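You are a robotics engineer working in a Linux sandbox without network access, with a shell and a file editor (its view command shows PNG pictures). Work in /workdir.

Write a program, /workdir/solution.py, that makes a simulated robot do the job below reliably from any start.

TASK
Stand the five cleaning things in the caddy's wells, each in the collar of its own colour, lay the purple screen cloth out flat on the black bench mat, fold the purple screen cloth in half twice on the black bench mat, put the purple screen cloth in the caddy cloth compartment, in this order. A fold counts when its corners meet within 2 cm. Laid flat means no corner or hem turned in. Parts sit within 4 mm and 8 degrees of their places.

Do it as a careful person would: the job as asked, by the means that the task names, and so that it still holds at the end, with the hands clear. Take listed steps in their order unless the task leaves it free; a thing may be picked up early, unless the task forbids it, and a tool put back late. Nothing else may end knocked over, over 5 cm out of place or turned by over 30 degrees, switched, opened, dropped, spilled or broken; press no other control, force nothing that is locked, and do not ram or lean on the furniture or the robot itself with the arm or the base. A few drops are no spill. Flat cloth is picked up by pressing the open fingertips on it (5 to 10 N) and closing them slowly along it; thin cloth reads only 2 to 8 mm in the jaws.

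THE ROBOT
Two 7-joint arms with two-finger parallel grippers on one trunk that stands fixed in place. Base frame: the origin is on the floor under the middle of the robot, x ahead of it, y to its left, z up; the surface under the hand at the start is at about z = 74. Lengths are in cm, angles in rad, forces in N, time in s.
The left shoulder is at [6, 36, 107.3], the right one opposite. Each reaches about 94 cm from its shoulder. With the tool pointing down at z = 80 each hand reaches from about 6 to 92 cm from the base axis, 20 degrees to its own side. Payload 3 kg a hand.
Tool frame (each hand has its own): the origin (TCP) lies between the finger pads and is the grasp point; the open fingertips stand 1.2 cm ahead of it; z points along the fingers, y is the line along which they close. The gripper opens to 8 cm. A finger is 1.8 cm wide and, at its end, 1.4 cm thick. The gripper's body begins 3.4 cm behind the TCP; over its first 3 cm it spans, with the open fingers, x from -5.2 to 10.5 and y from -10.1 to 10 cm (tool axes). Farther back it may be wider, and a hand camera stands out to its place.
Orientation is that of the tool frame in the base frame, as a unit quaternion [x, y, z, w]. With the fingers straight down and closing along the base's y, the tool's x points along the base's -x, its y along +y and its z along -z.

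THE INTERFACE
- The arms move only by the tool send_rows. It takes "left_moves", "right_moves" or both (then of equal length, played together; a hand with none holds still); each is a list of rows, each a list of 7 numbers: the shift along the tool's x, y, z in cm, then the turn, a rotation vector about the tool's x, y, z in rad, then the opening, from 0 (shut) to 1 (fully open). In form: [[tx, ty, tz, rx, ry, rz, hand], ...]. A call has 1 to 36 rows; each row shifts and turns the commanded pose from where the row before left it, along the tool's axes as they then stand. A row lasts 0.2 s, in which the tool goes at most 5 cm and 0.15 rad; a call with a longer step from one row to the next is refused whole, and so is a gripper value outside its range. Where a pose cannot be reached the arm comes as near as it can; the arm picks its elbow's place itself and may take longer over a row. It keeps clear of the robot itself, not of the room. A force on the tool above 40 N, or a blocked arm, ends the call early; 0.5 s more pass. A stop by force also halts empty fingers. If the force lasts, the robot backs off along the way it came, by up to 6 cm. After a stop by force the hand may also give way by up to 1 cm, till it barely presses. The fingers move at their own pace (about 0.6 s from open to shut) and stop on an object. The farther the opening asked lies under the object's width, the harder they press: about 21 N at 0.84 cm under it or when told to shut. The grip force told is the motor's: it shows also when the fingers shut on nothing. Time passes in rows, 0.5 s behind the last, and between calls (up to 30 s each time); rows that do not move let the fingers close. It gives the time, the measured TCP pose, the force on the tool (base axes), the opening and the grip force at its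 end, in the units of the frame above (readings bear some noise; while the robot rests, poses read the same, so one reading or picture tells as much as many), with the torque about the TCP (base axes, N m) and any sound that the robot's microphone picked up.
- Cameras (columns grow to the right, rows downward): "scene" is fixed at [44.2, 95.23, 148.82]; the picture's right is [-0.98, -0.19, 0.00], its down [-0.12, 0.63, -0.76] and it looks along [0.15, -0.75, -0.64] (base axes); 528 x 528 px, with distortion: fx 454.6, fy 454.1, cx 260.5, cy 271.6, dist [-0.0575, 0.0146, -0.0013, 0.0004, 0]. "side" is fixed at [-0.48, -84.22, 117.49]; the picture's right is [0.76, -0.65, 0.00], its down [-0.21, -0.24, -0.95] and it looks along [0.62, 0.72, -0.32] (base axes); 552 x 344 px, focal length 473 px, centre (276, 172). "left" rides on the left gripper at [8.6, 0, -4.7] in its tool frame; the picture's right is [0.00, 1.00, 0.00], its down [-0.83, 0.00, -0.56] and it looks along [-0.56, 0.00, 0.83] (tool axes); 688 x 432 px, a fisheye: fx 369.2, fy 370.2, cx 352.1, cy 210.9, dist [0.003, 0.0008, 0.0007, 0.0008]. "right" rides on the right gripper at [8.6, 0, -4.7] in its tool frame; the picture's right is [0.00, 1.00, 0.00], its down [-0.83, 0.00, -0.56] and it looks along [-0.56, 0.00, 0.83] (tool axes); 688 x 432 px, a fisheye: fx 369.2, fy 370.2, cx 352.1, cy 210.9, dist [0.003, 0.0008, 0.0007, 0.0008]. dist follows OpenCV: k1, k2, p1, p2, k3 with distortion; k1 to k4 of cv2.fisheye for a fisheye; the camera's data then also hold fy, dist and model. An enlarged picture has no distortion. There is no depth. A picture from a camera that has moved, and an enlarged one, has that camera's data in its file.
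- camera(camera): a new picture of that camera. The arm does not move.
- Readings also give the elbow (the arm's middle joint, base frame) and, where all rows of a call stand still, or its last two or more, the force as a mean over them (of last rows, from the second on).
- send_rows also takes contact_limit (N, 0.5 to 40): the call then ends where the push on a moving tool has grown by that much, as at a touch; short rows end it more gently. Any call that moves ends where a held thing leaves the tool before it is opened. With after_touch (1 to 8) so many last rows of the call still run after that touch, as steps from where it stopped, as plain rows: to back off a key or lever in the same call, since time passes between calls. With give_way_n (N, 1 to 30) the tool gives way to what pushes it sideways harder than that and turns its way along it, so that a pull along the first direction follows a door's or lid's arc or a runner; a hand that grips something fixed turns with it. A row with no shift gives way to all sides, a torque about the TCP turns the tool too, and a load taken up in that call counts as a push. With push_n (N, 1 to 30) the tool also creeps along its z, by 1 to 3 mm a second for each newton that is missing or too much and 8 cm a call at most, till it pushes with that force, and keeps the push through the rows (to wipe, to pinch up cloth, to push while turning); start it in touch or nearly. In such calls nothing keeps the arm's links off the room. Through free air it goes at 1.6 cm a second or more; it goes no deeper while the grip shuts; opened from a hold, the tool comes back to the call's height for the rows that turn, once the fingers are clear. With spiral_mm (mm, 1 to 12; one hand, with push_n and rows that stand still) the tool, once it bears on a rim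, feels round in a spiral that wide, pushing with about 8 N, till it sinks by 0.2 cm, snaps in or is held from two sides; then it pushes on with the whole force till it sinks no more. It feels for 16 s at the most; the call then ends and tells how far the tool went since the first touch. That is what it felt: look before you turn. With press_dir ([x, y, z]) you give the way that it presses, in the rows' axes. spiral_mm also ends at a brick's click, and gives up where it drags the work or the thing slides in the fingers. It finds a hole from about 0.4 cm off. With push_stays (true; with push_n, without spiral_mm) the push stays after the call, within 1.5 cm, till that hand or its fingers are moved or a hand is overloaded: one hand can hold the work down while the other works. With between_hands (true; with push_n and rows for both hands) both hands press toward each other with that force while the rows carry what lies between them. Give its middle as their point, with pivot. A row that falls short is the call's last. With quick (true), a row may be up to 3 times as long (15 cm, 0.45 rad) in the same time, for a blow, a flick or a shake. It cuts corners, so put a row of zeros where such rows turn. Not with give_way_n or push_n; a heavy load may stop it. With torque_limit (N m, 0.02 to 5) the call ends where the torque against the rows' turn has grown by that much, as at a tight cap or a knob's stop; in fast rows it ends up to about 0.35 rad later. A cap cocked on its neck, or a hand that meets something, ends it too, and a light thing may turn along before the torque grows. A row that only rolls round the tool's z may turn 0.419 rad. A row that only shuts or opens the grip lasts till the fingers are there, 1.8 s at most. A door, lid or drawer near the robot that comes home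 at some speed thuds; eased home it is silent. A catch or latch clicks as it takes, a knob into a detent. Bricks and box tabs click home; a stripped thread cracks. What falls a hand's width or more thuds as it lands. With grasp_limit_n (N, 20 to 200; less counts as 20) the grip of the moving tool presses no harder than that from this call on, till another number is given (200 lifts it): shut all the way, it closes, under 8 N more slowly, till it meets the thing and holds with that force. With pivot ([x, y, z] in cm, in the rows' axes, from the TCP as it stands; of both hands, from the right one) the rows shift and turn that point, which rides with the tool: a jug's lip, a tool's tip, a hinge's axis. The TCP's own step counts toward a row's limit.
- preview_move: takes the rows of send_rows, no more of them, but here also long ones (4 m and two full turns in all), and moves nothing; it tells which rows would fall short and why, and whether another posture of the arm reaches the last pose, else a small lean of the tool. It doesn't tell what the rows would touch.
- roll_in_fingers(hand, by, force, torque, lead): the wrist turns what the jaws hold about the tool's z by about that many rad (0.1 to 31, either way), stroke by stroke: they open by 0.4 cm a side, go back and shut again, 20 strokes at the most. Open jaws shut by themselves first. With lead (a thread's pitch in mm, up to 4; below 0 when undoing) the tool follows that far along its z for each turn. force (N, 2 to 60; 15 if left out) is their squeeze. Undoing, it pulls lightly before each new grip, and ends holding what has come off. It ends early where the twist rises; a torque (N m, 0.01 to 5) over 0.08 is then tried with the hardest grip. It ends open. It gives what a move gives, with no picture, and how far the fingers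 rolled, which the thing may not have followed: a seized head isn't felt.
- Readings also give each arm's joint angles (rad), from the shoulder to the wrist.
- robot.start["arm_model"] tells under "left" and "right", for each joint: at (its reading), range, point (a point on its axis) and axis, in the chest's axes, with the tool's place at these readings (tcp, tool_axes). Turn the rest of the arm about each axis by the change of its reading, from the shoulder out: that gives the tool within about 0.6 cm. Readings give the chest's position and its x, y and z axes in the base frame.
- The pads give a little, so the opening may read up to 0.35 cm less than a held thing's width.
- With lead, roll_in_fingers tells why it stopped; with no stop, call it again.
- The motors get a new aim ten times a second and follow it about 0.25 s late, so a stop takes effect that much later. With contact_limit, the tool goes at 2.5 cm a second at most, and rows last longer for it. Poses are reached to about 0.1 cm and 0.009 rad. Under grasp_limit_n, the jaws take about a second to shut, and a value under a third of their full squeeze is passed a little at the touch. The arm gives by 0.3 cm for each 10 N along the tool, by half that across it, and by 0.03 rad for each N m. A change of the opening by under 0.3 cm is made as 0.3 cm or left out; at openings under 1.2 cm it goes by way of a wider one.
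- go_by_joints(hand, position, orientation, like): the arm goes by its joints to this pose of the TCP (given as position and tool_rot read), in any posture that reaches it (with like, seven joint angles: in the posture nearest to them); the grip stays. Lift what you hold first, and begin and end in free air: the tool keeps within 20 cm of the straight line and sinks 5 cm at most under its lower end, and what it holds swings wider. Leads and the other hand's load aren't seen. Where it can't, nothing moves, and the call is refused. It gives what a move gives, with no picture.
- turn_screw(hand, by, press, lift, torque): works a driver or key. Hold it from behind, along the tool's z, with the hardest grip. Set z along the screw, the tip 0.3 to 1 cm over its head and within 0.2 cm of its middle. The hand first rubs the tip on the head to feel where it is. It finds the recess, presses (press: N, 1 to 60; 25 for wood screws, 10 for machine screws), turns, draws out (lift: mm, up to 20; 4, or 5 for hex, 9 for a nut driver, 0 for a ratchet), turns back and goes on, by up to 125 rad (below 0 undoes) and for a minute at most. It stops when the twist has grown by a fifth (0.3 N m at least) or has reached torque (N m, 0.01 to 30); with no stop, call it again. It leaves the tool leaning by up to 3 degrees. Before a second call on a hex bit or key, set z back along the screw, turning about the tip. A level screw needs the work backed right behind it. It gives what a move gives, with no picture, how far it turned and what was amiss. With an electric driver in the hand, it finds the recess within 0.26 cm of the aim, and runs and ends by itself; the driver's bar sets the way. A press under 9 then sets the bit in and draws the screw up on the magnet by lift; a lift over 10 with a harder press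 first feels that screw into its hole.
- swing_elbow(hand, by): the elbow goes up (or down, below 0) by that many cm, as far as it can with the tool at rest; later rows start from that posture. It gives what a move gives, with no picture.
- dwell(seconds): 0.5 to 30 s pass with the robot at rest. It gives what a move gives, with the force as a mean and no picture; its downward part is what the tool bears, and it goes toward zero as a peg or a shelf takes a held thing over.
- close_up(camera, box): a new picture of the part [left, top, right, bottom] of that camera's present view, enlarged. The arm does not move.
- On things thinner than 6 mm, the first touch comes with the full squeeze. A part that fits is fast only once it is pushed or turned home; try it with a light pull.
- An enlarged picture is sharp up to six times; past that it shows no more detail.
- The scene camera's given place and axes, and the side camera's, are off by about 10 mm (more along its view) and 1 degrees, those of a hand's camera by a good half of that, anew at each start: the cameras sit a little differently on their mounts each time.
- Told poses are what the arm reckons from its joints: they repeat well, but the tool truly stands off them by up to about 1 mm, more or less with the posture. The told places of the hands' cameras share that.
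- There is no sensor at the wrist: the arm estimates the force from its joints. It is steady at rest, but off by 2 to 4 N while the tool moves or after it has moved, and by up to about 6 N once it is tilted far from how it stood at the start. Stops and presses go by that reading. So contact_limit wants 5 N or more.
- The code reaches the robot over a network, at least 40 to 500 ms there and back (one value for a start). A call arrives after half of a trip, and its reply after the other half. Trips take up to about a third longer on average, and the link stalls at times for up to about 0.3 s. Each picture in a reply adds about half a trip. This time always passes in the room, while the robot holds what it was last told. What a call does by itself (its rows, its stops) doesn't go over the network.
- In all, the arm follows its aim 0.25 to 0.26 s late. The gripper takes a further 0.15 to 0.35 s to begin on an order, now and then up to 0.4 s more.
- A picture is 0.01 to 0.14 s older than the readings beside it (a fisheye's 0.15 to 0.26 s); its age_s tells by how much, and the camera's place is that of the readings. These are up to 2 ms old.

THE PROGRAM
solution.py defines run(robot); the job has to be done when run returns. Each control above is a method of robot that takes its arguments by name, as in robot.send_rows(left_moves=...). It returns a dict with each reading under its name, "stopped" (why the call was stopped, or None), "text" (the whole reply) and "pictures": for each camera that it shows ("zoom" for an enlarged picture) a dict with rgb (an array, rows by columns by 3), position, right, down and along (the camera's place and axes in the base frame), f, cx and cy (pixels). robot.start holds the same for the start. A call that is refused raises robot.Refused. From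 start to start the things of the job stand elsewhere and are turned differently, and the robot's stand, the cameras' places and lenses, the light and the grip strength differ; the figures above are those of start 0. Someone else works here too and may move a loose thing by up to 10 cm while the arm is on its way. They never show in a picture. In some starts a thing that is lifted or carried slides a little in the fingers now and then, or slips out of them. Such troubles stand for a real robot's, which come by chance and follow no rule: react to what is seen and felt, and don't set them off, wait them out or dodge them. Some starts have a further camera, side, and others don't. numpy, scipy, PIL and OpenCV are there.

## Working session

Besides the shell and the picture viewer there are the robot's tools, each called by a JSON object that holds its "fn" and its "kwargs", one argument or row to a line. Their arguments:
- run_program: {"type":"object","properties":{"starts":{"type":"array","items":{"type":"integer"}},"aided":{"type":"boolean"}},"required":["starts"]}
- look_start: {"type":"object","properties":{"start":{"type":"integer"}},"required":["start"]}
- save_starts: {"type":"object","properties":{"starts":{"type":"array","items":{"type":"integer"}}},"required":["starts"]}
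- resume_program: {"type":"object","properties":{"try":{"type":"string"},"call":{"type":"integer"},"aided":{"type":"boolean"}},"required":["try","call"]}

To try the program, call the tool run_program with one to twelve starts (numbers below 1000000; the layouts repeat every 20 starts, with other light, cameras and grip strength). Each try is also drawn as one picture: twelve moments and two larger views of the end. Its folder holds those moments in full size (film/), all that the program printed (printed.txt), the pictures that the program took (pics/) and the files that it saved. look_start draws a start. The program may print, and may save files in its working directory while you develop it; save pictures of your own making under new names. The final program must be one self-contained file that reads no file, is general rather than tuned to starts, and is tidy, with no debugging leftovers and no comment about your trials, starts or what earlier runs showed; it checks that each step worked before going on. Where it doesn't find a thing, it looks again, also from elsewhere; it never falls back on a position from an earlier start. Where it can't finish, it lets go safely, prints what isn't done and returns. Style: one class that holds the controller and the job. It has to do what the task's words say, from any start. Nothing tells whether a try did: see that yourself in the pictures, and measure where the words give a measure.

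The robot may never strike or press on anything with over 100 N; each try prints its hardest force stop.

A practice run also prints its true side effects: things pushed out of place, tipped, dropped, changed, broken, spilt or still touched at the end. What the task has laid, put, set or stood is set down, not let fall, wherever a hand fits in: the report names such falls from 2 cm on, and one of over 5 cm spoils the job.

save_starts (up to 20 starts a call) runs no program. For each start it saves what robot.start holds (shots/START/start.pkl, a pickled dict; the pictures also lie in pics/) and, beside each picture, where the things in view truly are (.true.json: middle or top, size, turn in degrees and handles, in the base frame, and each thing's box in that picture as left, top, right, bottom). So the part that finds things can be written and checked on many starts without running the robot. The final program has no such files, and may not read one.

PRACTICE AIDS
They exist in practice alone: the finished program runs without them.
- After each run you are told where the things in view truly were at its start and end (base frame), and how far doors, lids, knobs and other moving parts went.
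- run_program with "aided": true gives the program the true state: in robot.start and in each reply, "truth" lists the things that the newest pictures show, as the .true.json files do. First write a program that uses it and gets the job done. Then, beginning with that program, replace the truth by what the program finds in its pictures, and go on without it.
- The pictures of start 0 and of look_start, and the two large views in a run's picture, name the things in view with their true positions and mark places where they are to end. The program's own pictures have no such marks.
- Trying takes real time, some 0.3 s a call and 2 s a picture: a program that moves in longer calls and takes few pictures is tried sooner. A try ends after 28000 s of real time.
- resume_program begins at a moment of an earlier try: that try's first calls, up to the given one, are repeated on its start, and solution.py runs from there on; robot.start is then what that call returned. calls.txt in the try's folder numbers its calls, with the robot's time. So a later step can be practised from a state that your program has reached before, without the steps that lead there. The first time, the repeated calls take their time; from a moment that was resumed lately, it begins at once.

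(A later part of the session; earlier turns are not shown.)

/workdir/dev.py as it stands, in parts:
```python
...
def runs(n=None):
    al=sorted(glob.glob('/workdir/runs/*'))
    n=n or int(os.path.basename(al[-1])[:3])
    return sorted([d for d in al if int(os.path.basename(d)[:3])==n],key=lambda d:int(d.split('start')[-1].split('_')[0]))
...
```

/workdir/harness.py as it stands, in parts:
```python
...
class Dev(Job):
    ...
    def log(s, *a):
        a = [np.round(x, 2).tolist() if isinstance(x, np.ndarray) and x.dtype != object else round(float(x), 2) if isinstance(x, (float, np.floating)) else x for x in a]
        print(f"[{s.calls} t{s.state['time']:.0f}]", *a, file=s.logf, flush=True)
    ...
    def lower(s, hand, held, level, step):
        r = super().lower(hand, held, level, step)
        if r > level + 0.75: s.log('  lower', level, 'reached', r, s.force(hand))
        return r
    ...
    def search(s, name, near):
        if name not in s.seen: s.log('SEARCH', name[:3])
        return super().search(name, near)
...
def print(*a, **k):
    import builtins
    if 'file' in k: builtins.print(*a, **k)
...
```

{"fn": "run_program", "kwargs": {
  "starts": [0,1,2,3,4,5,6,8,9,10,12,13],
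  "aided": true
}}

```text
start 0: the program ran to its end; ended at 1251 s after 520 calls; force stops 0; side effects: sc cloth is still touched; picture: runs/047_start0/film.png
truly, at the start (base frame, cm): blue screen spray middle [46.2, -47.1, 79.5], turned -112.0 degrees; red screen brush middle [45.6, 38.8, 78.5], turned -114.0 degrees; green polish jar middle [47.3, 32.2, 76.9], turned 23.0 degrees; yellow swab tube middle [47.9, -37.4, 78.0], turned 66.0 degrees; orange dust blower middle [80.0, -42.7, 79.2], turned -68.0 degrees; purple screen cloth middle [64.8, -40.8, 76.1], its own corners [[56.8, -34.7, 76.5], [64.1, -39.6, 74.1], [70.8, -41.8, 74.1], [63.9, -32.5, 74.1]], 19% lying open; black bench mat top [66.5, -4.0, 74.0], turned -90.0 degrees; caddy cloth compartment top [62.6, 38.5, 74.5], turned 90.0 degrees; screen care caddy middle [65.2, 38.5, 75.5], turned -90.0 degrees
truly, at the end (base frame, cm): blue screen spray middle [75.1, 45.9, 80.0], turned -112.0 degrees; red screen brush middle [75.2, 42.1, 79.0], turned -114.0 degrees; green polish jar middle [75.2, 38.3, 77.4], turned -51.0 degrees; yellow swab tube middle [75.1, 34.2, 78.5], turned 127.0 degrees; orange dust blower middle [75.2, 30.7, 79.7], turned -67.0 degrees; purple screen cloth middle [57.4, -25.7, 75.4], its own corners [[49.7, -19.8, 77.9], [58.1, -38.9, 75.1], [46.5, -19.3, 74.1], [63.2, -14.7, 74.8]], 35% lying open; black bench mat top [66.5, -4.0, 74.0], turned -90.0 degrees; caddy cloth compartment top [62.6, 38.5, 74.5], turned 90.0 degrees

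start 1: the program ran to its end; ended at 1256 s after 581 calls; force stops 0; side effects: sc cloth is still touched; picture: runs/047_start1/film.png
truly, at the start (base frame, cm): blue screen spray middle [52.9, -37.1, 79.5], turned 47.0 degrees; red screen brush middle [52.3, 38.4, 78.5], turned -95.0 degrees; green polish jar middle [54.9, 53.0, 76.9], turned -134.0 degrees; yellow swab tube middle [50.2, -42.6, 78.0], turned 51.0 degrees; orange dust blower middle [78.0, -52.9, 79.2], turned 18.0 degrees; purple screen cloth middle [65.9, -50.5, 76.0], its own corners [[61.2, -40.0, 76.0], [65.8, -48.4, 74.1], [73.6, -52.0, 74.1], [67.4, -43.0, 74.5]], 21% lying open; black bench mat top [71.5, -4.0, 74.0], turned -90.0 degrees; caddy cloth compartment top [67.6, 38.5, 74.5], turned 90.0 degrees; screen care caddy middle [70.2, 38.5, 75.5], turned -90.0 degrees
truly, at the end (base frame, cm): blue screen spray middle [80.1, 45.9, 80.0], turned 48.0 degrees; red screen brush middle [80.2, 42.2, 79.0], turned -95.0 degrees; green polish jar middle [80.3, 38.3, 77.4], turned -134.0 degrees; yellow swab tube middle [80.2, 34.3, 78.5], turned -8.0 degrees; orange dust blower middle [80.1, 30.8, 79.7], turned 19.0 degrees; purple screen cloth middle [65.9, 0.2, 74.2], its own corners [[52.3, 16.0, 74.1], [51.8, -15.6, 74.1], [79.6, -15.6, 74.7], [79.9, 15.8, 74.1]], 89% lying open; black bench mat top [71.5, -4.0, 74.0], turned -90.0 degrees; caddy cloth compartment top [67.6, 38.5, 74.5], turned 90.0 degrees; screen care caddy middle [70.2, 38.5, 75.5], turned -90.0 degrees; short light strip middle [68.9, 15.4, 45.6], turned 0.0 degrees; short light strip middle [68.9, 20.0, 45.6], turned -180.0 degrees; short light strip middle [68.9, -23.4, 45.6],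 turned -180.0 degrees; backlight pan middle [68.5, -4.0, 45.3], turned -90.0 degrees; green feed bar middle [51.9, 9.0, 45.7], turned 0.0 degrees; green job board middle [75.7, -4.0, 44.0], turned -90.0 degrees
truly, parts that move: brown carton right bottom flap turns from 90 (shut) to 0 (open) degrees: -0 at the start, -0 to -0 on the way, -0 at the end; brown carton right wall turns from 90 (shut) to 0 (open) degrees: 2 at the start, 2 to 2 on the way, 2 at the end; brown carton back bottom flap turns from 90 (shut) to 0 (open) degrees: 0 at the start, 0 to 0 on the way, 0 at the end; brown carton back wall turns from 90 (shut) to 0 (open) degrees: 178 at the start, 178 to 178 on the way, 178 at the end; brown carton back top flap turns from 90 (shut) to 0 (open) degrees: 0 at the start, 0 to 0 on the way, 0 at the end

start 2: the program ran to its end; ended at 1253 s after 560 calls; force stops 0; side effects: none; picture: runs/047_start2/film.png
truly, at the start (base frame, cm): blue screen spray middle [50.7, -37.6, 79.5], turned -101.0 degrees; red screen brush middle [47.1, 37.7, 78.5], turned -71.0 degrees; green polish jar middle [51.1, 57.5, 76.9], turned -166.0 degrees; yellow swab tube middle [52.6, -44.4, 78.0], turned 46.0 degrees; orange dust blower middle [86.7, -31.6, 79.2], turned -87.0 degrees; purple screen cloth middle [60.8, -35.6, 76.1], its own corners [[55.7, -24.7, 75.7], [60.4, -33.3, 74.1], [66.3, -41.8, 74.1], [66.5, -28.1, 74.2]], 23% lying open; black bench mat top [66.4, 1.0, 74.0], turned -90.0 degrees; caddy cloth compartment top [62.6, 43.5, 74.5], turned 90.0 degrees; screen care caddy middle [65.2, 43.5, 75.5], turned -90.0 degrees
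truly, at the end (base frame, cm): blue screen spray middle [75.1, 51.0, 80.0], turned -100.0 degrees; red screen brush middle [75.1, 47.2, 79.0], turned -71.0 degrees; green polish jar middle [75.1, 43.2, 77.4], turned -150.0 degrees; yellow swab tube middle [75.1, 39.3, 78.5], turned -44.0 degrees; orange dust blower middle [75.2, 35.7, 79.7], turned -87.0 degrees; purple screen cloth middle [58.3, -25.1, 75.2], its own corners [[60.6, -36.8, 74.9], [56.6, -15.7, 74.7], [60.3, -8.0, 74.1], [61.9, -31.1, 74.1]], 35% lying open; black bench mat top [66.4, 1.0, 74.0], turned -90.0 degrees; caddy cloth compartment top [62.6, 43.5, 74.5], turned 90.0 degrees; screen care caddy middle [65.2, 43.5, 75.5], turned -90.0 degrees; green signal board middle [58.2, -74.0, 76.3], turned 0.0 degrees; grey replacement remote middle [53.7, 65.5, 74.9], turned 2.0 degrees; slim speaker middle [73.2, -78.5, 75.2], turned -87.0 degrees
truly, parts that move: brown carton right bottom flap turns from 90 (shut) to 0 (open) degrees: -0 at the start, -0 to -0 on the way, -0 at the end; brown carton right wall turns from 90 (shut) to 0 (open) degrees: 2 at the start, 2 to 2 on the way, 2 at the end; brown carton back bottom flap turns from 90 (shut) to 0 (open) degrees: 0 at the start, 0 to 0 on the way, 0 at the end; brown carton back wall turns from 90 (shut) to 0 (open) degrees: 178 at the start, 178 to 178 on the way, 178 at the end; brown carton back top flap turns from 90 (shut) to 0 (open) degrees: 0 at the start, 0 to 0 on the way, 0 at the end

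start 3: the program ran to its end; ended at 1250 s after 491 calls; force stops 1, the hardest at 40 N; side effects: sc cloth is still touched; picture: runs/047_start3/film.png
truly, at the start (base frame, cm): blue screen spray middle [52.3, -22.3, 79.5], turned 48.0 degrees; red screen brush middle [54.4, 56.0, 78.5], turned -82.0 degrees; green polish jar middle [53.0, 45.2, 76.9], turned -123.0 degrees; yellow swab tube middle [55.7, -29.6, 78.0], turned 136.0 degrees; orange dust blower middle [80.6, -28.7, 79.2], turned 29.0 degrees; purple screen cloth middle [70.9, -33.5, 75.9], its own corners [[67.1, -23.6, 76.6], [70.9, -31.4, 74.1], [77.2, -35.2, 74.1], [69.5, -25.7, 77.5]], 21% lying open; black bench mat top [71.4, 11.0, 74.0], turned -90.0 degrees; caddy cloth compartment top [67.6, 53.5, 74.5], turned 90.0 degrees; screen care caddy middle [70.2, 53.5, 75.5], turned -90.0 degrees
truly, at the end (base frame, cm): blue screen spray middle [80.1, 60.9, 80.0], turned 45.0 degrees; red screen brush middle [80.1, 57.2, 79.0], turned -81.0 degrees; green polish jar middle [80.3, 53.3, 77.4], turned -117.0 degrees; yellow swab tube middle [80.1, 49.3, 78.5], turned 45.0 degrees; orange dust blower middle [80.2, 45.7, 79.7], turned 28.0 degrees; purple screen cloth middle [58.8, -24.2, 75.1], its own corners [[68.8, -24.1, 74.4], [63.5, -25.6, 75.6], [58.4, -10.2, 74.1], [62.6, -13.8, 74.1]], 24% lying open; black bench mat top [71.4, 11.0, 74.0], turned -90.0 degrees; caddy cloth compartment top [67.6, 53.6, 74.5], turned 90.0 degrees; screen care caddy middle [70.2, 53.6, 75.5], turned -90.0 degrees; green signal board middle [63.2, -64.0, 76.3], turned 0.0 degrees

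start 4: the program ran to its end; ended at 1253 s after 535 calls; force stops 0; side effects: sc cloth is still touched; picture: runs/047_start4/film.png
truly, at the start (base frame, cm): blue screen spray middle [47.2, -37.8, 79.5], turned 33.0 degrees; red screen brush middle [49.3, 45.6, 78.5], turned -85.0 degrees; green polish jar middle [47.4, 37.2, 76.9], turned -100.0 degrees; yellow swab tube middle [44.9, -48.3, 78.0], turned 116.0 degrees; orange dust blower middle [91.5, -34.7, 79.2], turned 56.0 degrees; purple screen cloth middle [66.6, -43.5, 76.2], its own corners [[62.6, -32.7, 76.5], [68.1, -41.2, 74.1], [72.1, -45.5, 74.2], [63.6, -36.0, 78.2]], 18% lying open; black bench mat top [66.4, 1.0, 74.0], turned -90.0 degrees; caddy cloth compartment top [62.6, 43.5, 74.5], turned 90.0 degrees; screen care caddy middle [65.2, 43.5, 75.5], turned -90.0 degrees
truly, at the end (base frame, cm): blue screen spray middle [75.1, 50.9, 80.0], turned 32.0 degrees; red screen brush middle [75.3, 47.2, 79.0], turned -86.0 degrees; green polish jar middle [75.2, 43.3, 77.4], turned -145.0 degrees; yellow swab tube middle [75.2, 39.3, 78.5], turned 85.0 degrees; orange dust blower middle [75.2, 35.7, 79.7], turned 57.0 degrees; purple screen cloth middle [56.7, -32.1, 75.4], its own corners [[64.0, -36.3, 76.7], [55.5, -34.7, 74.6], [51.3, -18.3, 74.1], [63.9, -24.6, 74.2]], 24% lying open; black bench mat top [66.4, 1.0, 74.0], turned -90.0 degrees; caddy cloth compartment top [62.6, 43.5, 74.5], turned 90.0 degrees; green signal board middle [58.2, -74.0, 76.3], turned 0.0 degrees; black end rail middle [63.7, -27.8, 44.6], turned -90.0 degrees; black end rail middle [63.7, -23.2, 44.6], turned -90.0 degrees; short light strip middle [63.9, -18.4, 45.6],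 turned 180.0 degrees; slim speaker middle [73.2, -78.5, 75.2], turned -87.0 degrees; brown supply board middle [58.2, -83.0, 76.8], turned 0.0 degrees

start 5: the program ran to its end; ended at 1250 s after 542 calls; force stops 0; side effects: none; picture: runs/047_start5/film.png
truly, at the start (base frame, cm): blue screen spray middle [42.6, -49.8, 79.5], turned 140.0 degrees; red screen brush middle [40.3, 33.4, 78.5], turned -108.0 degrees; green polish jar middle [41.0, 24.0, 76.9], turned 14.0 degrees; yellow swab tube middle [48.1, -45.1, 78.0], turned -30.0 degrees; orange dust blower middle [79.8, -52.2, 79.2], turned -153.0 degrees; purple screen cloth middle [58.5, -49.2, 75.9], its own corners [[55.4, -37.4, 77.5], [58.3, -46.9, 74.1], [64.1, -52.7, 74.2], [60.7, -40.8, 75.2]], 23% lying open; black bench mat top [61.5, -9.0, 74.0], turned -90.0 degrees; caddy cloth compartment top [57.6, 33.5, 74.5], turned 90.0 degrees; screen care caddy middle [60.2, 33.5, 75.5], turned -90.0 degrees
truly, at the end (base frame, cm): blue screen spray middle [70.1, 40.9, 80.0], turned 140.0 degrees; red screen brush middle [70.1, 37.2, 79.0], turned -109.0 degrees; green polish jar middle [70.1, 33.3, 77.4], turned -46.0 degrees; yellow swab tube middle [70.1, 29.2, 78.5], turned 60.0 degrees; orange dust blower middle [70.2, 25.7, 79.7], turned -152.0 degrees; purple screen cloth middle [54.6, -29.8, 75.1], its own corners [[47.8, -39.4, 77.4], [52.7, -22.2, 74.1], [52.3, -12.6, 74.6], [58.4, -27.9, 76.4]], 36% lying open; black bench mat top [61.5, -9.0, 74.0], turned -90.0 degrees; caddy cloth compartment top [57.6, 33.5, 74.5], turned 90.0 degrees; grey replacement remote middle [48.7, 55.5, 74.9], turned 2.0 degrees; screen care caddy middle [60.2, 33.5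, 75.5], turned -90.0 degrees; red tape gun middle [56.0, 66.1, 76.9], turned 0.0 degrees; green signal board middle [53.2, -84.0, 76.3], turned 0.0 degrees

start 6: the program ran to its end; ended at 1167 s after 626 calls; force stops 0; side effects: none; picture: runs/047_start6/film.png
truly, at the start (base frame, cm): blue screen spray middle [41.9, -36.0, 79.5], turned -177.0 degrees; red screen brush middle [41.7, 42.8, 78.5], turned -81.0 degrees; green polish jar middle [38.6, 28.2, 76.9], turned -177.0 degrees; yellow swab tube middle [40.5, -48.4, 78.0], turned 146.0 degrees; orange dust blower middle [89.0, -40.8, 79.2], turned -153.0 degrees; purple screen cloth middle [59.6, -49.7, 75.7], its own corners [[55.7, -39.7, 76.6], [58.5, -48.1, 74.1], [64.8, -50.8, 74.1], [61.3, -42.2, 74.4]], 22% lying open; black bench mat top [61.5, -4.0, 74.0], turned -90.0 degrees; caddy cloth compartment top [57.6, 38.5, 74.5], turned 90.0 degrees; screen care caddy middle [60.2, 38.5, 75.5], turned -90.0 degrees
truly, at the end (base frame, cm): blue screen spray middle [70.1, 45.9, 80.0], turned -176.0 degrees; red screen brush middle [70.2, 42.1, 79.0], turned -81.0 degrees; green polish jar middle [70.1, 38.3, 77.4], turned -177.0 degrees; yellow swab tube middle [70.1, 34.3, 78.5], turned 146.0 degrees; orange dust blower middle [70.1, 30.7, 79.7], turned -152.0 degrees; purple screen cloth middle [60.0, 1.7, 74.5], its own corners [[62.3, -7.5, 74.3], [61.1, -7.7, 74.1], [61.3, -9.2, 74.4], [61.4, -9.3, 74.6]], 27% lying open; black bench mat top [61.5, -4.0, 74.0], turned -90.0 degrees; caddy cloth compartment top [57.6, 38.5, 74.5], turned 90.0 degrees; screen care caddy middle [60.2, 38.5, 75.5], turned -90.0 degrees; grey replacement remote middle [48.7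, 60.5, 74.9], turned 2.0 degrees; caddy leaflet middle [84.7, 49.0, 87.3], turned -90.0 degrees; red tape gun middle [56.0, 71.1, 76.9], turned 0.0 degrees

start 8: the program ran to its end; ended at 1252 s after 562 calls; force stops 1, the hardest at 40 N; side effects: sc cloth is still touched; picture: runs/047_start8/film.png
truly, at the start (base frame, cm): blue screen spray middle [45.0, -40.4, 79.5], turned 75.0 degrees; red screen brush middle [44.3, 36.8, 78.5], turned -84.0 degrees; green polish jar middle [48.6, 53.1, 76.9], turned 142.0 degrees; yellow swab tube middle [40.5, -45.1, 78.0], turned 85.0 degrees; orange dust blower middle [71.6, -41.3, 79.2], turned 130.0 degrees; purple screen cloth middle [60.8, -41.1, 76.2], its own corners [[52.2, -34.9, 76.1], [59.9, -39.4, 74.1], [68.0, -42.3, 74.1], [59.4, -32.7, 74.7]], 20% lying open; black bench mat top [61.5, -4.0, 74.0], turned -90.0 degrees; caddy cloth compartment top [57.6, 38.5, 74.5], turned 90.0 degrees; screen care caddy middle [60.2, 38.5, 75.5], turned -90.0 degrees
truly, at the end (base frame, cm): blue screen spray middle [70.1, 46.0, 80.0], turned 76.0 degrees; red screen brush middle [70.2, 42.1, 79.0], turned -84.0 degrees; green polish jar middle [70.1, 38.2, 77.4], turned -173.0 degrees; yellow swab tube middle [70.1, 34.3, 78.5], turned 54.0 degrees; orange dust blower middle [70.1, 30.7, 79.7], turned 130.0 degrees; purple screen cloth middle [56.3, -0.3, 75.1], its own corners [[56.2, -16.3, 74.1], [48.6, -5.0, 74.1], [49.2, 1.5, 74.2], [63.1, -9.4, 74.1]], 36% lying open; black bench mat top [61.5, -4.0, 74.0], turned -90.0 degrees; caddy cloth compartment top [57.6, 38.5, 74.5], turned 90.0 degrees; screen care caddy middle [60.2, 38.5, 75.5], turned -90.0 degrees;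 short light strip middle [58.9, 15.4, 45.6], turned 0.0 degrees; green feed bar middle [41.9, 9.0, 45.7], turned 0.0 degrees; grey replacement remote middle [48.7, 60.5, 74.9], turned 2.0 degrees; backlight pan middle [58.5, -4.0, 45.3], turned -90.0 degrees; green job board middle [65.7, -4.0, 44.0], turned -90.0 degrees; caddy leaflet middle [84.4, 38.3, 87.3], turned -90.0 degrees; red tape gun middle [56.0, 71.1, 76.9], turned 0.0 degrees
truly, parts that move: brown carton right bottom flap turns from 90 (shut) to 0 (open) degrees: -0 at the start, -0 to -0 on the way, -0 at the end; brown carton right wall turns from 90 (shut) to 0 (open) degrees: 2 at the start, 2 to 2 on the way, 2 at the end; brown carton back bottom flap turns from 90 (shut) to 0 (open) degrees: 0 at the start, 0 to 0 on the way, 0 at the end; brown carton back wall turns from 90 (shut) to 0 (open) degrees: 178 at the start, 178 to 178 on the way, 178 at the end; brown carton back top flap turns from 90 (shut) to 0 (open) degrees: 0 at the start, 0 to 0 on the way, 0 at the end

start 9: the program ran to its end; ended at 1251 s after 561 calls; force stops 2, the hardest at 40 N; side effects: sc cloth is still touched; picture: runs/047_start9/film.png
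truly, at the start (base frame, cm): blue screen spray middle [36.8, -44.6, 79.5], turned 125.0 degrees; red screen brush middle [36.2, 27.3, 78.5], turned -118.0 degrees; green polish jar middle [36.5, 42.0, 76.9], turned 132.0 degrees; yellow swab tube middle [37.6, -55.0, 78.0], turned 137.0 degrees; orange dust blower middle [70.1, -44.0, 79.2], turned 25.0 degrees; purple screen cloth middle [54.7, -46.4, 76.6], its own corners [[47.6, -37.8, 75.5], [53.1, -46.2, 74.1], [62.5, -48.9, 74.2], [48.9, -40.2, 77.5]], 16% lying open; black bench mat top [56.4, -9.0, 74.0], turned -90.0 degrees; caddy cloth compartment top [52.6, 33.5, 74.5], turned 90.0 degrees
truly, at the end (base frame, cm): blue screen spray middle [65.1, 40.9, 80.0], turned 51.0 degrees; red screen brush middle [65.2, 37.0, 79.0], turned 166.0 degrees; green polish jar middle [65.1, 33.2, 77.4], turned -153.0 degrees; yellow swab tube middle [65.1, 29.1, 78.5], turned 97.0 degrees; orange dust blower middle [65.1, 25.6, 79.7], turned 27.0 degrees; purple screen cloth middle [46.8, -26.0, 75.5], its own corners [[51.0, -24.3, 74.1], [46.8, -6.5, 74.1], [49.0, -28.3, 74.2], [47.1, -43.4, 74.7]], 41% lying open; black bench mat top [56.4, -9.0, 74.0], turned -90.0 degrees; caddy cloth compartment top [52.6, 33.5, 74.5], turned 90.0 degrees; grey replacement remote middle [43.7, 55.5, 74.9], turned 2.0 degrees; screen care caddy middle [55.2, 33.5, 75.5], turned -90.0 degrees; white support pin middle [36.9, -30.9, 45.4], turned 90.0 degrees; white support pin middle [36.9, -26.3, 45.4], turned 90.0 degrees; white support pin middle [36.9, -21.7, 45.4], turned 90.0 degrees; red tape gun middle [51.1, 66.0, 76.9], turned 0.0 degrees; green signal board middle [48.2, -84.0, 76.3], turned 0.0 degrees; white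 support pin middle [36.9, -17.1, 45.4], turned 90.0 degrees
truly, parts that move: brown carton right bottom flap turns from 90 (shut) to 0 (open) degrees: -0 at the start, -0 to -0 on the way, -0 at the end; brown carton right wall turns from 90 (shut) to 0 (open) degrees: 2 at the start, 2 to 2 on the way, 2 at the end

start 10: the program ran to its end; ended at 1254 s after 533 calls; force stops 0; side effects: sc cloth is still touched; picture: runs/047_start10/film.png
truly, at the start (base frame, cm): blue screen spray middle [56.6, -24.3, 79.5], turned -117.0 degrees; red screen brush middle [52.0, 57.4, 78.5], turned -97.0 degrees; green polish jar middle [49.4, 46.8, 76.9], turned 10.0 degrees; yellow swab tube middle [58.4, -37.7, 78.0], turned 145.0 degrees; orange dust blower middle [80.7, -26.3, 79.2], turned -57.0 degrees; purple screen cloth middle [68.5, -34.3, 75.7], its own corners [[63.3, -23.6, 75.9], [67.3, -31.1, 74.1], [77.2, -40.3, 74.1], [71.5, -26.5, 74.2]], 25% lying open; black bench mat top [71.4, 11.0, 74.0], turned -90.0 degrees; caddy cloth compartment top [67.6, 53.5, 74.5], turned 90.0 degrees
truly, at the end (base frame, cm): blue screen spray middle [80.1, 60.9, 80.0], turned -117.0 degrees; red screen brush middle [80.2, 57.1, 79.0], turned -97.0 degrees; green polish jar middle [80.1, 53.3, 77.4], turned -20.0 degrees; yellow swab tube middle [80.1, 49.2, 78.5], turned 153.0 degrees; orange dust blower middle [80.2, 45.7, 79.7], turned -56.0 degrees; purple screen cloth middle [63.7, 6.7, 75.3], its own corners [[70.1, -10.1, 74.5], [59.5, 3.0, 77.6], [58.0, 6.0, 74.6], [62.4, 6.5, 76.1]], 31% lying open; black bench mat top [71.4, 11.0, 74.0], turned -90.0 degrees; caddy cloth compartment top [67.6, 53.5, 74.5], turned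 90.0 degrees; backlight pan middle [68.5, 11.0, 45.3], turned -90.0 degrees; green job board middle [75.7, 11.0, 44.0], turned -90.0 degrees; green feed bar middle [51.9, 24.0, 45.7], turned 0.0 degrees; short light strip middle [68.9, 30.4, 45.6], turned 0.0 degrees; short light strip middle [68.9, 35.0, 45.6], turned -180.0 degrees; screen care caddy middle [70.2, 53.5, 75.5], turned -90.0 degrees; short light strip middle [68.9, -8.4, 45.6], turned -180.0 degrees; short light strip middle [68.9, 39.6, 45.6], turned 0.0 degrees

start 12: the program ran to its end; ended at 1251 s after 510 calls; force stops 0; side effects: none; picture: runs/047_start12/film.png
truly, at the start (base frame, cm): blue screen spray middle [50.5, -32.3, 79.5], turned -37.0 degrees; red screen brush middle [52.2, 50.2, 78.5], turned -118.0 degrees; green polish jar middle [52.8, 41.5, 76.9], turned -129.0 degrees; yellow swab tube middle [53.7, -40.5, 78.0], turned -47.0 degrees; orange dust blower middle [83.8, -28.2, 79.2], turned -92.0 degrees; purple screen cloth middle [65.6, -31.5, 76.0], its own corners [[56.4, -25.1, 76.9], [63.9, -29.8, 74.1], [72.9, -33.0, 74.9], [62.2, -26.1, 76.9]], 24% lying open; black bench mat top [71.4, 6.0, 74.0], turned -90.0 degrees; caddy cloth compartment top [67.6, 48.5, 74.5], turned 90.0 degrees; screen care caddy middle [70.2, 48.5, 75.5], turned -90.0 degrees
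truly, at the end (base frame, cm): blue screen spray middle [80.1, 55.9, 80.0], turned -40.0 degrees; red screen brush middle [80.1, 52.1, 79.0], turned -118.0 degrees; green polish jar middle [80.1, 48.2, 77.4], turned 171.0 degrees; yellow swab tube middle [80.2, 44.2, 78.5], turned -122.0 degrees; orange dust blower middle [80.2, 40.7, 79.7], turned -91.0 degrees; purple screen cloth middle [65.5, -24.1, 75.5], its own corners [[63.3, -8.1, 74.4], [68.2, -17.6, 74.1], [59.2, -38.8, 74.1], [70.6, -23.4, 76.8]], 28% lying open; black bench mat top [71.4, 6.0, 74.0], turned -90.0 degrees; caddy cloth compartment top [67.6, 48.5, 74.5], turned 90.0 degrees; screen care caddy middle [70.2, 48.5, 75.5], turned -90.0 degrees; grey replacement remote middle [58.7, 70.5, 74.9], turned 2.0 degrees

start 13: the program ran to its end; ended at 1254 s after 538 calls; force stops 0; side effects: sc cloth is still touched; picture: runs/047_start13/film.png
truly, at the start (base frame, cm): blue screen spray middle [52.1, -57.9, 79.5], turned 126.0 degrees; red screen brush middle [46.4, 24.9, 78.5], turned -70.0 degrees; green polish jar middle [45.4, 40.0, 76.9], turned -111.0 degrees; yellow swab tube middle [47.2, -51.8, 78.0], turned -130.0 degrees; orange dust blower middle [88.9, -42.6, 79.2], turned 137.0 degrees; purple screen cloth middle [68.0, -51.6, 75.6], its own corners [[60.5, -41.6, 76.2], [65.9, -48.8, 74.1], [73.8, -53.1, 74.1], [68.6, -43.6, 74.1]], 26% lying open; black bench mat top [66.5, -9.0, 74.0], turned -90.0 degrees; caddy cloth compartment top [62.6, 33.5, 74.5], turned 90.0 degrees; screen care caddy middle [65.2, 33.5, 75.5], turned -90.0 degrees; caddy leaflet middle [89.7, 44.0, 87.3], turned -90.0 degrees
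truly, at the end (base frame, cm): blue screen spray middle [75.1, 40.9, 80.0], turned 122.0 degrees; red screen brush middle [75.1, 37.1, 79.0], turned -70.0 degrees; green polish jar middle [75.1, 33.3, 77.4], turned -112.0 degrees; yellow swab tube middle [75.1, 29.2, 78.5], turned -116.0 degrees; orange dust blower middle [75.3, 25.7, 79.7], turned 137.0 degrees; purple screen cloth middle [53.8, -29.1, 75.0], its own corners [[57.8, -25.4, 74.4], [55.4, -17.3, 74.0], [53.1, -22.6, 76.4], [60.5, -39.1, 75.2]], 34% lying open; black bench mat top [66.5, -9.0, 74.0], turned -90.0 degrees; caddy cloth compartment top [62.6, 33.5, 74.5], turned 90.0 degrees; short light strip middle [63.9, -28.4, 45.6], turned -180.0 degrees; backlight pan middle [63.5, -9.0, 45.3], turned -90.0 degrees; grey replacement remote middle [53.7, 55.5, 74.9], turned 2.0 degrees; black end rail middle [63.7, -33.2, 44.6], turned -90.0 degrees; green job board middle [70.7, -9.0, 44.0], turned -90.0 degrees; black end rail middle [63.7, -37.8, 44.6], turned -90.0 degrees; screen care caddy middle [65.2, 33.5, 75.5], turned -90.0 degrees; green feed bar middle [46.9, 4.0, 45.7], turned 0.0 degrees
truly, parts that move: brown carton right bottom flap turns from 90 (shut) to 0 (open) degrees: -0 at the start, -0 to -0 on the way, -0 at the end
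```

```bash
cd /workdir && for d in runs/047_start{0,2,6}; do echo == $d; sed -n '/STOCK_CADDY/,$p' $d/log.txt | sed -E 's/\[([0-9]+) t[0-9]+\]/\1/; s/ done//; s/ \| open/ |/; s/top [0-9.]+ d .*//; s/, /,/g' | cut -c1-110 | head -64 | paste -sd';' ; done; cat runs/047_*/log.txt | grep -E 'TROUBLE|STOP|FAILED' | sed -E 's/^\[[^]]*\] //; s/row [0-9]+//; s/\[.*//' | cut -c1-90 | sort | uniq -c | sort -rn
```

```text
== runs/047_start0
161 STOCK_CADDY;164 BOX 0 at [66.5,-39.9] size [14.2,18.5] fill 0.72 gaps [1.0,1.6,2.5,2.1] | 0.19 ;164    rel [[-0.2,17.5],[4.9,10.3],[10.4,5.9],[7.2,17.0]];171 TOSS;173   trailing [66.6,-19.7] 84 0.9 dist 9.6 err 0.3;185   trailing [60.0,-2.7] 109 1.8 dist 36.4 err 0.4;192 HOLD_ACROSS;194   stretch 34.18;199   trailing [53.7,-4.4] 104 2.9 dist 24.4 err 0.4;199 TROUBLE no neighbouring corner lay free;206 BOX 0 at [70.7,-0.9] size [28.1,33.4] fill 0.72 gaps [0.6,0.3,4.1,1.0] | 0.66 ;215 pinch FAILED ['right'] [4.05];226   trailing [59.9,-8.2] 119 2.5 dist 30.9 err 1.7;241   trailing [66.6,-10.7] 115 1.8 dist 29.7 err 10.4;255   trailing [49.4,-12.4] 69 3.2 dist 28.0 err 0.6;261 BOX 0 at [58.1,-26.3] size [15.0,31.6] fill 0.65 gaps [0.4,1.6,0.7,0.9] | 0.31 ;273 TOSS;275   trailing [58.6,-10.3] 87 2.1 dist 7.8 err 0.2;286   trailing [49.7,-6.3] 33 8.7 dist 33.8 err 1.2;300   trailing [51.5,-7.1] 91 1.2 dist 32.6 err 0.3;314   trailing [66.3,-17.3] 91 0.8 dist 23.2 err 4.2;320 BOX 0 at [54.4,-26.9] size [17.7,28.6] fill 0.59 gaps [1.3,2.3,1.2,1.2] | 0.3 ;331   trailing [61.5,-13.7] 102 1.4 dist 25.6 err 0.4;345   trailing [57.8,-7.4] 72 2.0 dist 31.6 err 8.4;359   trailing [55.7,-12.4] 85 1.0 dist 26.7 err 0.1;365 BOX 0 at [57.3,-26.7] size [18.8,26.5] fill 0.68 gaps [1.3,1.4,2.3,0.1] | 0.33 ;376   trailing [57.1,-7.9] 80 2.9 dist 31.1 err 2.2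;388 pinch FAILED ['right'] [4.0];399   trailing [62.1,-14.9] 92 1.1 dist 24.4 err 0.3;413   trailing [54.0,-8.0] 72 1.9 dist 31.3 err 4.8;419 BOX 0 at [61.6,-24.3] size [16.5,32.9] fill 0.59 gaps [0.3,0.4,0.7,0.2] | 0.33 ;426 TOSS;428   trailing [56.7,-10.7] 91 1.1 dist 9.8 err 0.4;439   trailing [57.8,-3.2] 116 2.5 dist 35.8 err 5.1;453   trailing [68.0,-8.4] 106 2.7 dist 32.1 err 3.7;467   trailing [57.5,-8.4] 102 2.5 dist 30.7 err 0.3;473 BOX 0 at [60.1,-25.4] size [18.1,35.1] fill 0.67 gaps [2.3,1.5,0.7,1.9] | 0.43 ;480 TOSS;482   trailing [66.4,-6.5] 75 3.4 dist 3.6 err 1.8;493   trailing [57.6,-6.7] 97 1.7 dist 32.3 err 0.5;507   trailing [54.6,-13.5] 118 2.7 dist 25.7 err 1.7;521 File "solution.py",line 283,in look | return self.view(camera,self.call("camera",camera=camera)["pictures";521 END
== runs/047_start2
166 STOCK_CADDY;169 BOX 0 at [62.4,-36.2] size [16.0,19.6] fill 0.7 gaps [0.2,2.7,1.0,0.2] | 0.23 ;176 TOSS;178   trailing [58.1,-13.4] 104 1.4 dist 9.0 err 0.4;190   trailing [56.8,-0.6] 98 1.3 dist 38.4 err 0.1;197 HOLD_ACROSS;200   stretch 38.98;205   trailing [57.6,-0.6] 90 0.6 dist 26.1 err 0.1;212 HOLD_ALONG;214   stretch 24.21;214 TROUBLE the cloth was not held by the ends of a hem;222 BOX 0 at [61.2,0.3] size [10.4,30.5] fill 0.79 gaps [1.3,0.6,0.8,2.5] | 0.26 ;234 TOSS;236   trailing [67.5,-17.8] 91 1.3 dist 7.8 err 0.5;248   trailing [62.8,-2.8] 97 1.2 dist 36.6 err 0.1;255 HOLD_ACROSS;258   stretch 35.9;263 TROUBLE no corner of the cloth lay free;270 BOX 0 at [70.4,-3.1] size [16.0,39.5] fill 0.61 gaps [0.2,1.6,1.4,1.4] | 0.38 ;281   trailing [57.5,-0.9] 81 2.9 dist 38.1 err 0.3;288 HOLD_ACROSS;292   stretch 38.05;297   trailing [56.7,-1.3] 93 1.4 dist 25.6 err 0.4;304 HOLD_ALONG;307   stretch 27.0;312 LAY;324 DRAW_BACK;327 BOX 1 at [61.8,0.1] size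 [32.1,32.6] fill 0.93 gaps [1.1,0.1,0.6,0.7] | 0.97 ;331 SMOOTH;334 BOX 1 at [61.7,-0.1] size [31.9,32.4] fill 0.94 gaps [1.0,0.1,0.6,0.7] | 0.97 ;347 FOLD_ONCE;350 BOX 2 at [55.9,-0.1] size [16.5,32.6] fill 0.93 gaps [0.5,0.5,0.3,0.5] | 0.51 ;373 FOLD_AGAIN;377 BOX 4 at [58.1,-4.2] size [16.3,16.8] fill 0.93 gaps [0.3,0.1,0.2,0.5] | 0.26 ;377    rel [[16.0,0.5],[15.1,0.7],[11.0,-0.5],[12.7,2.6]];387 SQUARE_UP;390 BOX 4 at [61.6,0.1] size [16.2,17.4] fill 0.92 gaps [0.2,0.8,0.4,1.1] | 0.26 ;390    rel [[16.0,0.6],[15.2,0.6],[11.5,-1.0],[14.5,2.7]];393   caddy False [65.29,43.5,0.08];393   caddy False [65.21,43.45,0.0];395   caddy False [65.21,43.45,0.0];395   caddy False [65.21,43.3,0.0];399 BOX 4 at [61.7,-0.0] size [16.2,17.4] fill 0.92 gaps [0.2,0.9,0.4,1.2] | 0.26 ;399    rel [[15.9,0.7],[15.1,0.7],[11.4,-0.9],[14.4,2.8]];409 STOW;411 BOX 0 at [62.4,42.1] size [16.7,18.0] fill 0.93 gaps [0.5,1.5,0.4,1.9] | 0.27 ;411    rel [[16.4,2.1],[15.7,2.0],[13.5,0.7],[15.2,4.7]];424 TOSS;427   trailing [58.9,-11.8] 104 1.3 dist 7.7 err 6.1;438   trailing [60.8,-10.2] 124 2.3 dist 29.0 err 3.1;452   trailing [47.0,-12.1] 79 2.1 dist 29.0 err 6.5;466   trailing [62.9,-17.2] 90 1.4 dist 22.3 err 0.3;472 BOX 0 at [57.1,-30.3] size [16.8,24.6] fill 0.75 gaps [0.1,1.4,0.1,0.3] | 0.31 ;483   trailing [56.7,-4.6] 65 3.5 dist 34.4 err 1.6;498   trailing [63.2,-21.0] 111 1.9 dist 18.9 err 0.7;512   trailing [55.4,-15.7] 93 1.1 dist 23.4 err 0.2;518 BOX 0 at [53.6,-29.7] size [13.3,27.9] fill 0.66 gaps [2.4,1.0,3.1,2.0] | 0.25 ;530 TOSS;532   trailing [59.3,-8.5] 92 0.8 dist 7.2 err 0.2;543   trailing [71.5,-7.2] 83 1.8 dist 34.5 err 7.5;557   trailing [59.0,-7.5] 86 2.4 dist 31.4 err 1.4;561 File "solution.py",line 213,in send | return self.call("send_rows",**{h + "_moves": r for h,r in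 rows.item;561 END
== runs/047_start6
166 STOCK_CADDY;169 BOX 0 at [61.2,-49.6] size [14.9,19.5] fill 0.71 gaps [0.6,2.3,0.8,3.2] | 0.22 ;176 TOSS;178   trailing [55.0,-14.5] 91 1.7 dist 8.0 err 0.5;190   trailing [53.8,-1.5] 97 1.5 dist 37.4 err 0.4;197 HOLD_ACROSS;200   stretch 38.48;205   trailing [52.6,-0.2] 90 0.7 dist 26.1 err 0.2;212 HOLD_ALONG;215   stretch 27.72;219 LAY;232 DRAW_BACK;235 BOX 1 at [56.6,0.4] size [32.6,32.1] fill 0.97 gaps [0.6,0.3,0.4,0.1] | 0.99 ;247 FOLD_ONCE;250 BOX 2 at [51.1,-0.0] size [16.4,32.1] fill 0.96 gaps [0.3,0.3,0.2,0.3] | 0.5 ;264 STOP stopped in row 1 (left hand): the arm was blocked (arm near the other arm); the commanded pose is now;273 FOLD_AGAIN;277 BOX 4 at [57.0,-2.4] size [16.4,17.2] fill 0.92 gaps [1.0,0.1,0.3,0.3] | 0.26 ;277    rel [[14.9,1.1],[14.6,1.5],[15.7,0.4],[15.8,0.4]];287 SQUARE_UP;290 BOX 4 at [60.3,2.1] size [16.2,17.5] fill 0.94 gaps [1.3,1.1,1.4,0.3] | 0.27 ;290    rel [[15.0,2.2],[14.2,1.3],[15.3,0.2],[15.4,0.2]];293   caddy False [60.28,38.62,0.06];293   caddy False [60.28,38.5,0.0];295   caddy False [60.28,38.5,0.0];295   caddy False [60.13,38.5,0.0];297   caddy False [60.13,38.5,0.0];297   caddy False [60.13,38.5,0.0];299   caddy False [60.13,38.5,0.0];299   caddy False [60.13,38.5,0.0];303 BOX 4 at [60.2,2.1] size [16.2,17.5] fill 0.94 gaps [1.2,1.0,1.3,0.3] | 0.27 ;303    rel [[15.1,2.2],[14.2,1.3],[15.3,0.3],[15.4,0.3]];306   caddy False [60.13,38.5,0.0];306   caddy False [60.28,38.65,0.0];308   caddy False [60.28,38.65,0.0];308   caddy False [60.13,38.5,0.0];310   caddy False [60.13,38.5,0.0];310   caddy False [60.13,38.65,0.0];312   caddy False [60.13,38.65,0.0];312   caddy False [60.13,38.5,0.0];316 BOX 4 at [60.3,2.1] size [16.2,17.6] fill 0.94 gaps [1.3,1.1,1.3,0.3] | 0.27 ;316    rel [[15.1,2.2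],[14.2,1.3],[15.3,0.2],[15.4,0.2]];319   caddy False [60.13,38.5,0.0];319   caddy False [60.28,38.5,0.0];321   caddy False [60.28,38.5,0.0];321   caddy False [60.13,38.5,0.0];323   caddy False [60.13,38.5,0.0];323   caddy False [60.13,38.5,0.0];325   caddy False [60.13,38.5,0.0];325   caddy False [60.13,38.5,0.0];329 BOX 4 at [60.3,2.1] size [16.2,17.5] fill 0.94 gaps [1.3,1.1,1.3,0.4] | 0.27 ;329    rel [[15.1,2.2],[14.2,1.3],[15.3,0.3],[15.4,0.3]];332   caddy False [60.13,38.5,0.0];332   caddy False [60.28,38.5,0.0];334   caddy False [60.28,38.5,0.0];334   caddy False [60.28,38.5,0.0];336   caddy False [60.28,38.5,0.0];336   caddy False [60.13,38.65,0.0];338   caddy False [60.13,38.65,0.0];338   caddy False [60.13,38.5,0.0];342 BOX 4 at [60.2,2.1] size [16.2,17.6] fill 0.94 gaps [1.3,1.1,1.3,0.3] | 0.27 ;342    rel [[15.1,2.3],[14.2,1.4],[15.3,0.3],[15.4,0.3]];345   caddy False [60.13,38.5,0.0];345   caddy False [60.28,38.5,0.0]
     13 pinch FAILED 
     10 TROUBLE the cloth's corner was not where it had been seen
      6 TROUBLE no corner of the cloth lay free
      4 TROUBLE the cloth was not held by the ends of a hem
      4 TROUBLE no neighbouring corner lay free
      4 STOP stopped in  (right hand): the held thing left the tool; the commanded pose is now the
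      3 STOP stopped in  (right hand): the force on the tool passed its limit at 40 N (the reading
      2 TROUBLE the cloth did not lie open
      1 TROUBLE the cloth was lost on the way
      1 STOP stopped in  (left hand): the force on the tool passed its limit at 40 N (the readings
      1 STOP stopped in  (left hand): the arm was blocked (arm near the other arm); the commanded 
```

```bash
cd /workdir && cat > seq.py <<'E'
import sys,re,dev
n=int(sys.argv[1])
for d in dev.runs(n):
    out=[]
    L=open(d+'/log.txt').read().split('\n')
    k=next((i for i,l in enumerate(L) if 'STOCK_CADDY' in l),-1)
    for l in L[k+1:]:
        m=re.match(r'\[(\d+) t(\d+)\]\s+(.*)',l)
        if not m: continue
        c,t,x=m.groups()
        if x.startswith('trailing'):
            g=re.search(r'\] (\d+) ([\d.]+) dist ([\d.]+) err (\S+)',x); out.append(f"{float(g[3]):.0f}/{g[4]}")
        elif x.startswith('BOX'):
            g=re.search(r'open (\S+)',x); dd=re.search(r' d \[(.*?)\]',x); 
            out.append(f"\n  {c}:B{x[4]}({g and g[1]})" + (f"d{dd[1].split(', ')[-1] if x[4]=='4' else dd[1].split(', ')[1]}" if dd and x[4] in '24' else ''))
        elif x.startswith('stretch'): out.append('s'+x.split()[1][:4])
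        elif x.startswith('TROUBLE'): out.append('!'+'_'.join(x.split()[-3:]))
        elif x.startswith('pinch F'): out.append('pf')
        elif x.startswith('STOP'): out.append('STOP40' if '40 N' in x else 'LOST' if 'left the tool' in x else 'BLOCK')
        elif x.endswith('done'): out.append(x.split()[0].lower())
        elif x.startswith(('DONE','END')): out.append(x+t)
    print(d.split('_')[-1],' '.join(out[:int(sys.argv[2]) if len(sys.argv)>2 else 999]).replace('\n  ','| '))
E
python3 seq.py 47 48
```

```text
start0 | 164:B0(0.19) toss 10/0.3 36/0.4 hold_across s34.1 24/0.4 !corner_lay_free | 206:B0(0.66) pf 31/1.7 30/10.4 28/0.6 | 261:B0(0.31) toss 8/0.2 34/1.2 33/0.3 23/4.2 | 320:B0(0.3) 26/0.4 32/8.4 27/0.1 | 365:B0(0.33) 31/2.2 pf 24/0.3 31/4.8 | 419:B0(0.33) toss 10/0.4 36/5.1 32/3.7 31/0.3 | 473:B0(0.43) toss 4/1.8 32/0.5 26/1.7 END1251
start1 | 161:B0(0.21) toss 4/0.3 37/0.6 hold_across s37.9 26/0.3 hold_along s24.7 lay draw_back | 226:B1(0.96) fold_once | 241:B2(0.5)d0.6 | 261:B0(0.46) 36/3.0 hold_across s36.8 26/0.4 hold_along s24.8 lay draw_back | 317:B1(0.97) smooth | 324:B1(0.97) fold_once | 340:B2(0.51)d0.7 | 360:B0(0.44) 36/3.0 hold_across s36.9 25/0.6 hold_along s24.1 !of_a_hem | 405:B0(0.26) toss 6/0.6 pf pf !had_been_seen | 437:B0(0.32) pf pf !had_been_seen | 460:B0(0.32) 34/1.2
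start2 | 169:B0(0.23) toss 9/0.4 38/0.1 hold_across s38.9 26/0.1 hold_along s24.2 !of_a_hem | 222:B0(0.26) toss 8/0.5 37/0.1 hold_across s35.9 !cloth_lay_free | 270:B0(0.38) 38/0.3 hold_across s38.0 26/0.4 hold_along s27.0 lay draw_back | 327:B1(0.97) smooth | 334:B1(0.97) fold_once | 350:B2(0.51)d1.7 fold_again | 377:B4(0.26)d5.1 square_up | 390:B4(0.26)d4.9 | 399:B4(0.26)d4.9 stow | 411:B0(0.27) toss 8/6.1 29/3.1 29/6.5 22/0.3 | 472:B0(0.31) 34/1.6 19/0.7 23/0.2 | 518:B0(0.25)
start3 | 178:B0(0.21) toss 6/0.3 38/0.3 hold_across s39.0 26/0.2 hold_along s24.8 lay draw_back | 243:B1(0.99) fold_once | 258:B2(0.5)d0.5 fold_again | 283:B4(0.26)d2.4 square_up | 297:B4(0.27)d2.2 | 302:B4(0.27)d2.2 stow | 314:B4(0.26)d3.1 toss 6/0.4 32/1.3 29/1.3 STOP40 24/0.3 | 378:B0(0.31) 32/0.1 27/2.9 34/4.2 | 424:B0(0.34) toss 5/1.6 32/6.2 28/8.1 28/0.5 | 483:B0(0.27) END1250
start4 | 163:B0(0.18) toss 4/0.4 35/3.1 21/1.0 LOST 40/0.4 hold_across s37.9 26/0.3 hold_along s26.0 lay draw_back | 254:B1(0.97) smooth | 259:B1(0.97) fold_once | 275:B2(0.51)d0.8 fold_again | 300:B4(0.26)d3.6 square_up | 313:B4(0.27)d3.5 | 320:B4(0.27)d3.5 stow | 332:B0(0.27) toss 16/2.6 29/1.8 LOST 34/0.2 23/6.4 | 396:B0(0.35) 28/0.3 30/3.3 32/1.1 | 441:B0(0.37) 32/4.7 23/4.8 26/0.2 | 487:B0(0.26) toss 34/11.3 27/0.9 28/7.8 END1253
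start5 | 171:B0(0.23) toss 9/0.6 36/0.2 25/10.7 29/1.3 | 225:B0(0.36) 28/1.1 28/3.0 29/4.4 | 270:B0(0.4) 16/1.6 !had_been_seen | 289:B0(0.2) toss 13/0.7 21/1.6 30/0.4 28/0.9 | 343:B0(0.38) toss 3/3.2 33/2.1 26/3.4 26/0.7 | 398:B0(0.28) toss 18/0.2 37/0.4 hold_across s35.2 24/0.1 !corner_lay_free | 439:B0(0.43) 36/0.1 24/4.1 25/0.6 | 484:B0(0.35) toss 17/0.6 30/8.8 26/0.6 30/0.2 END1250
start6 | 169:B0(0.22) toss 8/0.5 37/0.4 hold_across s38.4 26/0.2 hold_along s27.7 lay draw_back | 235:B1(0.99) fold_once | 250:B2(0.5)d0.5 BLOCK fold_again | 277:B4(0.26)d1.8 square_up | 290:B4(0.27)d2.0 | 303:B4(0.27)d2.0 | 316:B4(0.27)d2.0 | 329:B4(0.27)d2.0 | 342:B4(0.27)d2.0 | 355:B4(0.27)d2.0 | 368:B4(0.27)d2.0 | 381:B4(0.27)d2.0 | 394:B4(0.27)d2.0 | 407:B4(0.27)d2.0 | 420:B4(0.27)d2.0 | 433:B4(0.27)d2.0 | 447:B4(0.27)d2.0 | 460:B4(0.27)d2.0 | 473:B4(0.27)d2.0 | 486:B4(0.27)d2.0 | 499:B4(0.27)d2.0 | 512:B4(0.27)d2.0 | 525:B4(0.27)d2.0 | 538:B4(0.27)d2.0 | 551:B4(0.27)d2.0 | 564:B4(0.27)d2.0 | 577:B4(0.27)d2.0 | 590:B4(0.27)d2.0 | 603:B4(0.27)d2.0 | 616:B4(0.27)d2.0 END1166
start8 | 161:B0(0.2) toss 6/0.4 33/2.1 27/0.2 26/3.6 | 215:B0(0.34) toss 8/0.8 38/0.2 hold_across s38.3 26/0.5 hold_along s23.5 !of_a_hem | 272:B0(0.26) toss 8/0.2 37/1.9 hold_across s38.4 25/0.5 pf hold_along s25.9 lay !not_lie_open | 347:B0(0.34) toss 11/0.8 37/2.0 hold_across s39.2 26/0.4 hold_along s26.4 lay !not_lie_open | 413:B0(0.33) toss 6/0.4 !cloth_lay_free | 445:B0(0.59) STOP40 !cloth_lay_free | 463:B0(0.53) !had_been_seen
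start9 | 168:B0(0.16) toss 8/5.8 !had_been_seen | 186:B0(0.12) toss 9/0.4 39/0.3 hold_across s39.1 STOP40 !on_the_way | 224:B0(0.47) 36/0.6 31/0.4 33/1.4 | 269:B0(0.36) 36/0.6 33/5.8 24/4.8 | 316:B0(0.27) toss 9/7.0 32/4.8 30/0.3 STOP40 35/0.3 | 374:B0(0.38) toss 7/0.3 28/8.2 pf !had_been_seen | 412:B0(0.25) toss 10/0.7 30/8.7 28/3.0 34/0.1 | 468:B0(0.29) toss 13/0.6 35/1.4 pf 34/1.8 32/1.9 | 543:B0(0.39) toss
start10 | 158:B0(0.25) toss 5/0.3 35/0.4 33/4.6 33/0.2 | 214:B0(0.38) 27/8.4 pf 25/7.1 32/2.5 | 268:B0(0.39) 29/0.2 34/7.8 !had_been_seen | 301:B0(0.37) !had_been_seen | 306:B0(0.37) !had_been_seen | 311:B0(0.37) toss 4/0.6 30/7.6 22/6.1 23/0.2 | 370:B0(0.34) toss 8/0.4 36/1.7 34/0.4 34/1.6 | 424:B0(0.36) toss 3/0.2 37/0.2 hold_across s37.6 !cloth_lay_free | 466:B0(0.44) toss 4/0.4 27/5.6 25/1.4 25/0.6 | 528:B0(0.29) END1254
start12 | 161:B0(0.24) toss 6/0.5 35/0.2 LOST pf 28/0.3 26/7.6 | 224:B0(0.3) 25/7.1 26/5.2 !cloth_lay_free | 269:B0(0.33) toss 8/7.2 28/0.3 24/0.4 34/0.2 | 328:B0(0.37) 30/1.6 28/0.2 31/2.3 | 373:B0(0.36) toss 7/0.5 37/0.2 hold_across s38.5 25/0.2 !corner_lay_free | 421:B0(0.48) 34/1.4 27/0.5 32/0.1 | 466:B0(0.32) toss 7/2.6 22/0.4 30/0.4 END1251
start13 | 162:B0(0.26) toss 7/0.3 37/0.2 hold_across s38.0 22/0.2 !corner_lay_free | 204:B0(0.46) 36/0.2 pf LOST 28/0.1 37/0.2 hold_across s37.8 26/0.1 hold_along s24.7 lay draw_back | 297:B1(0.99) smooth | 304:B1(0.99) fold_once | 319:B2(0.51)d1.2 fold_again | 345:B4(0.27)d2.3 square_up | 358:B4(0.28)d2.5 | 363:B4(0.28)d2.5 stow | 376:B4(0.26)d2.6 toss 14/0.2 34/1.4 34/1.6 30/6.6 | 440:B0(0.29) 22/1.4 32/1.9 34/0.9 | 488:B0(0.37) toss 10/0.3 34/5.1 26/0.3 END1254
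```

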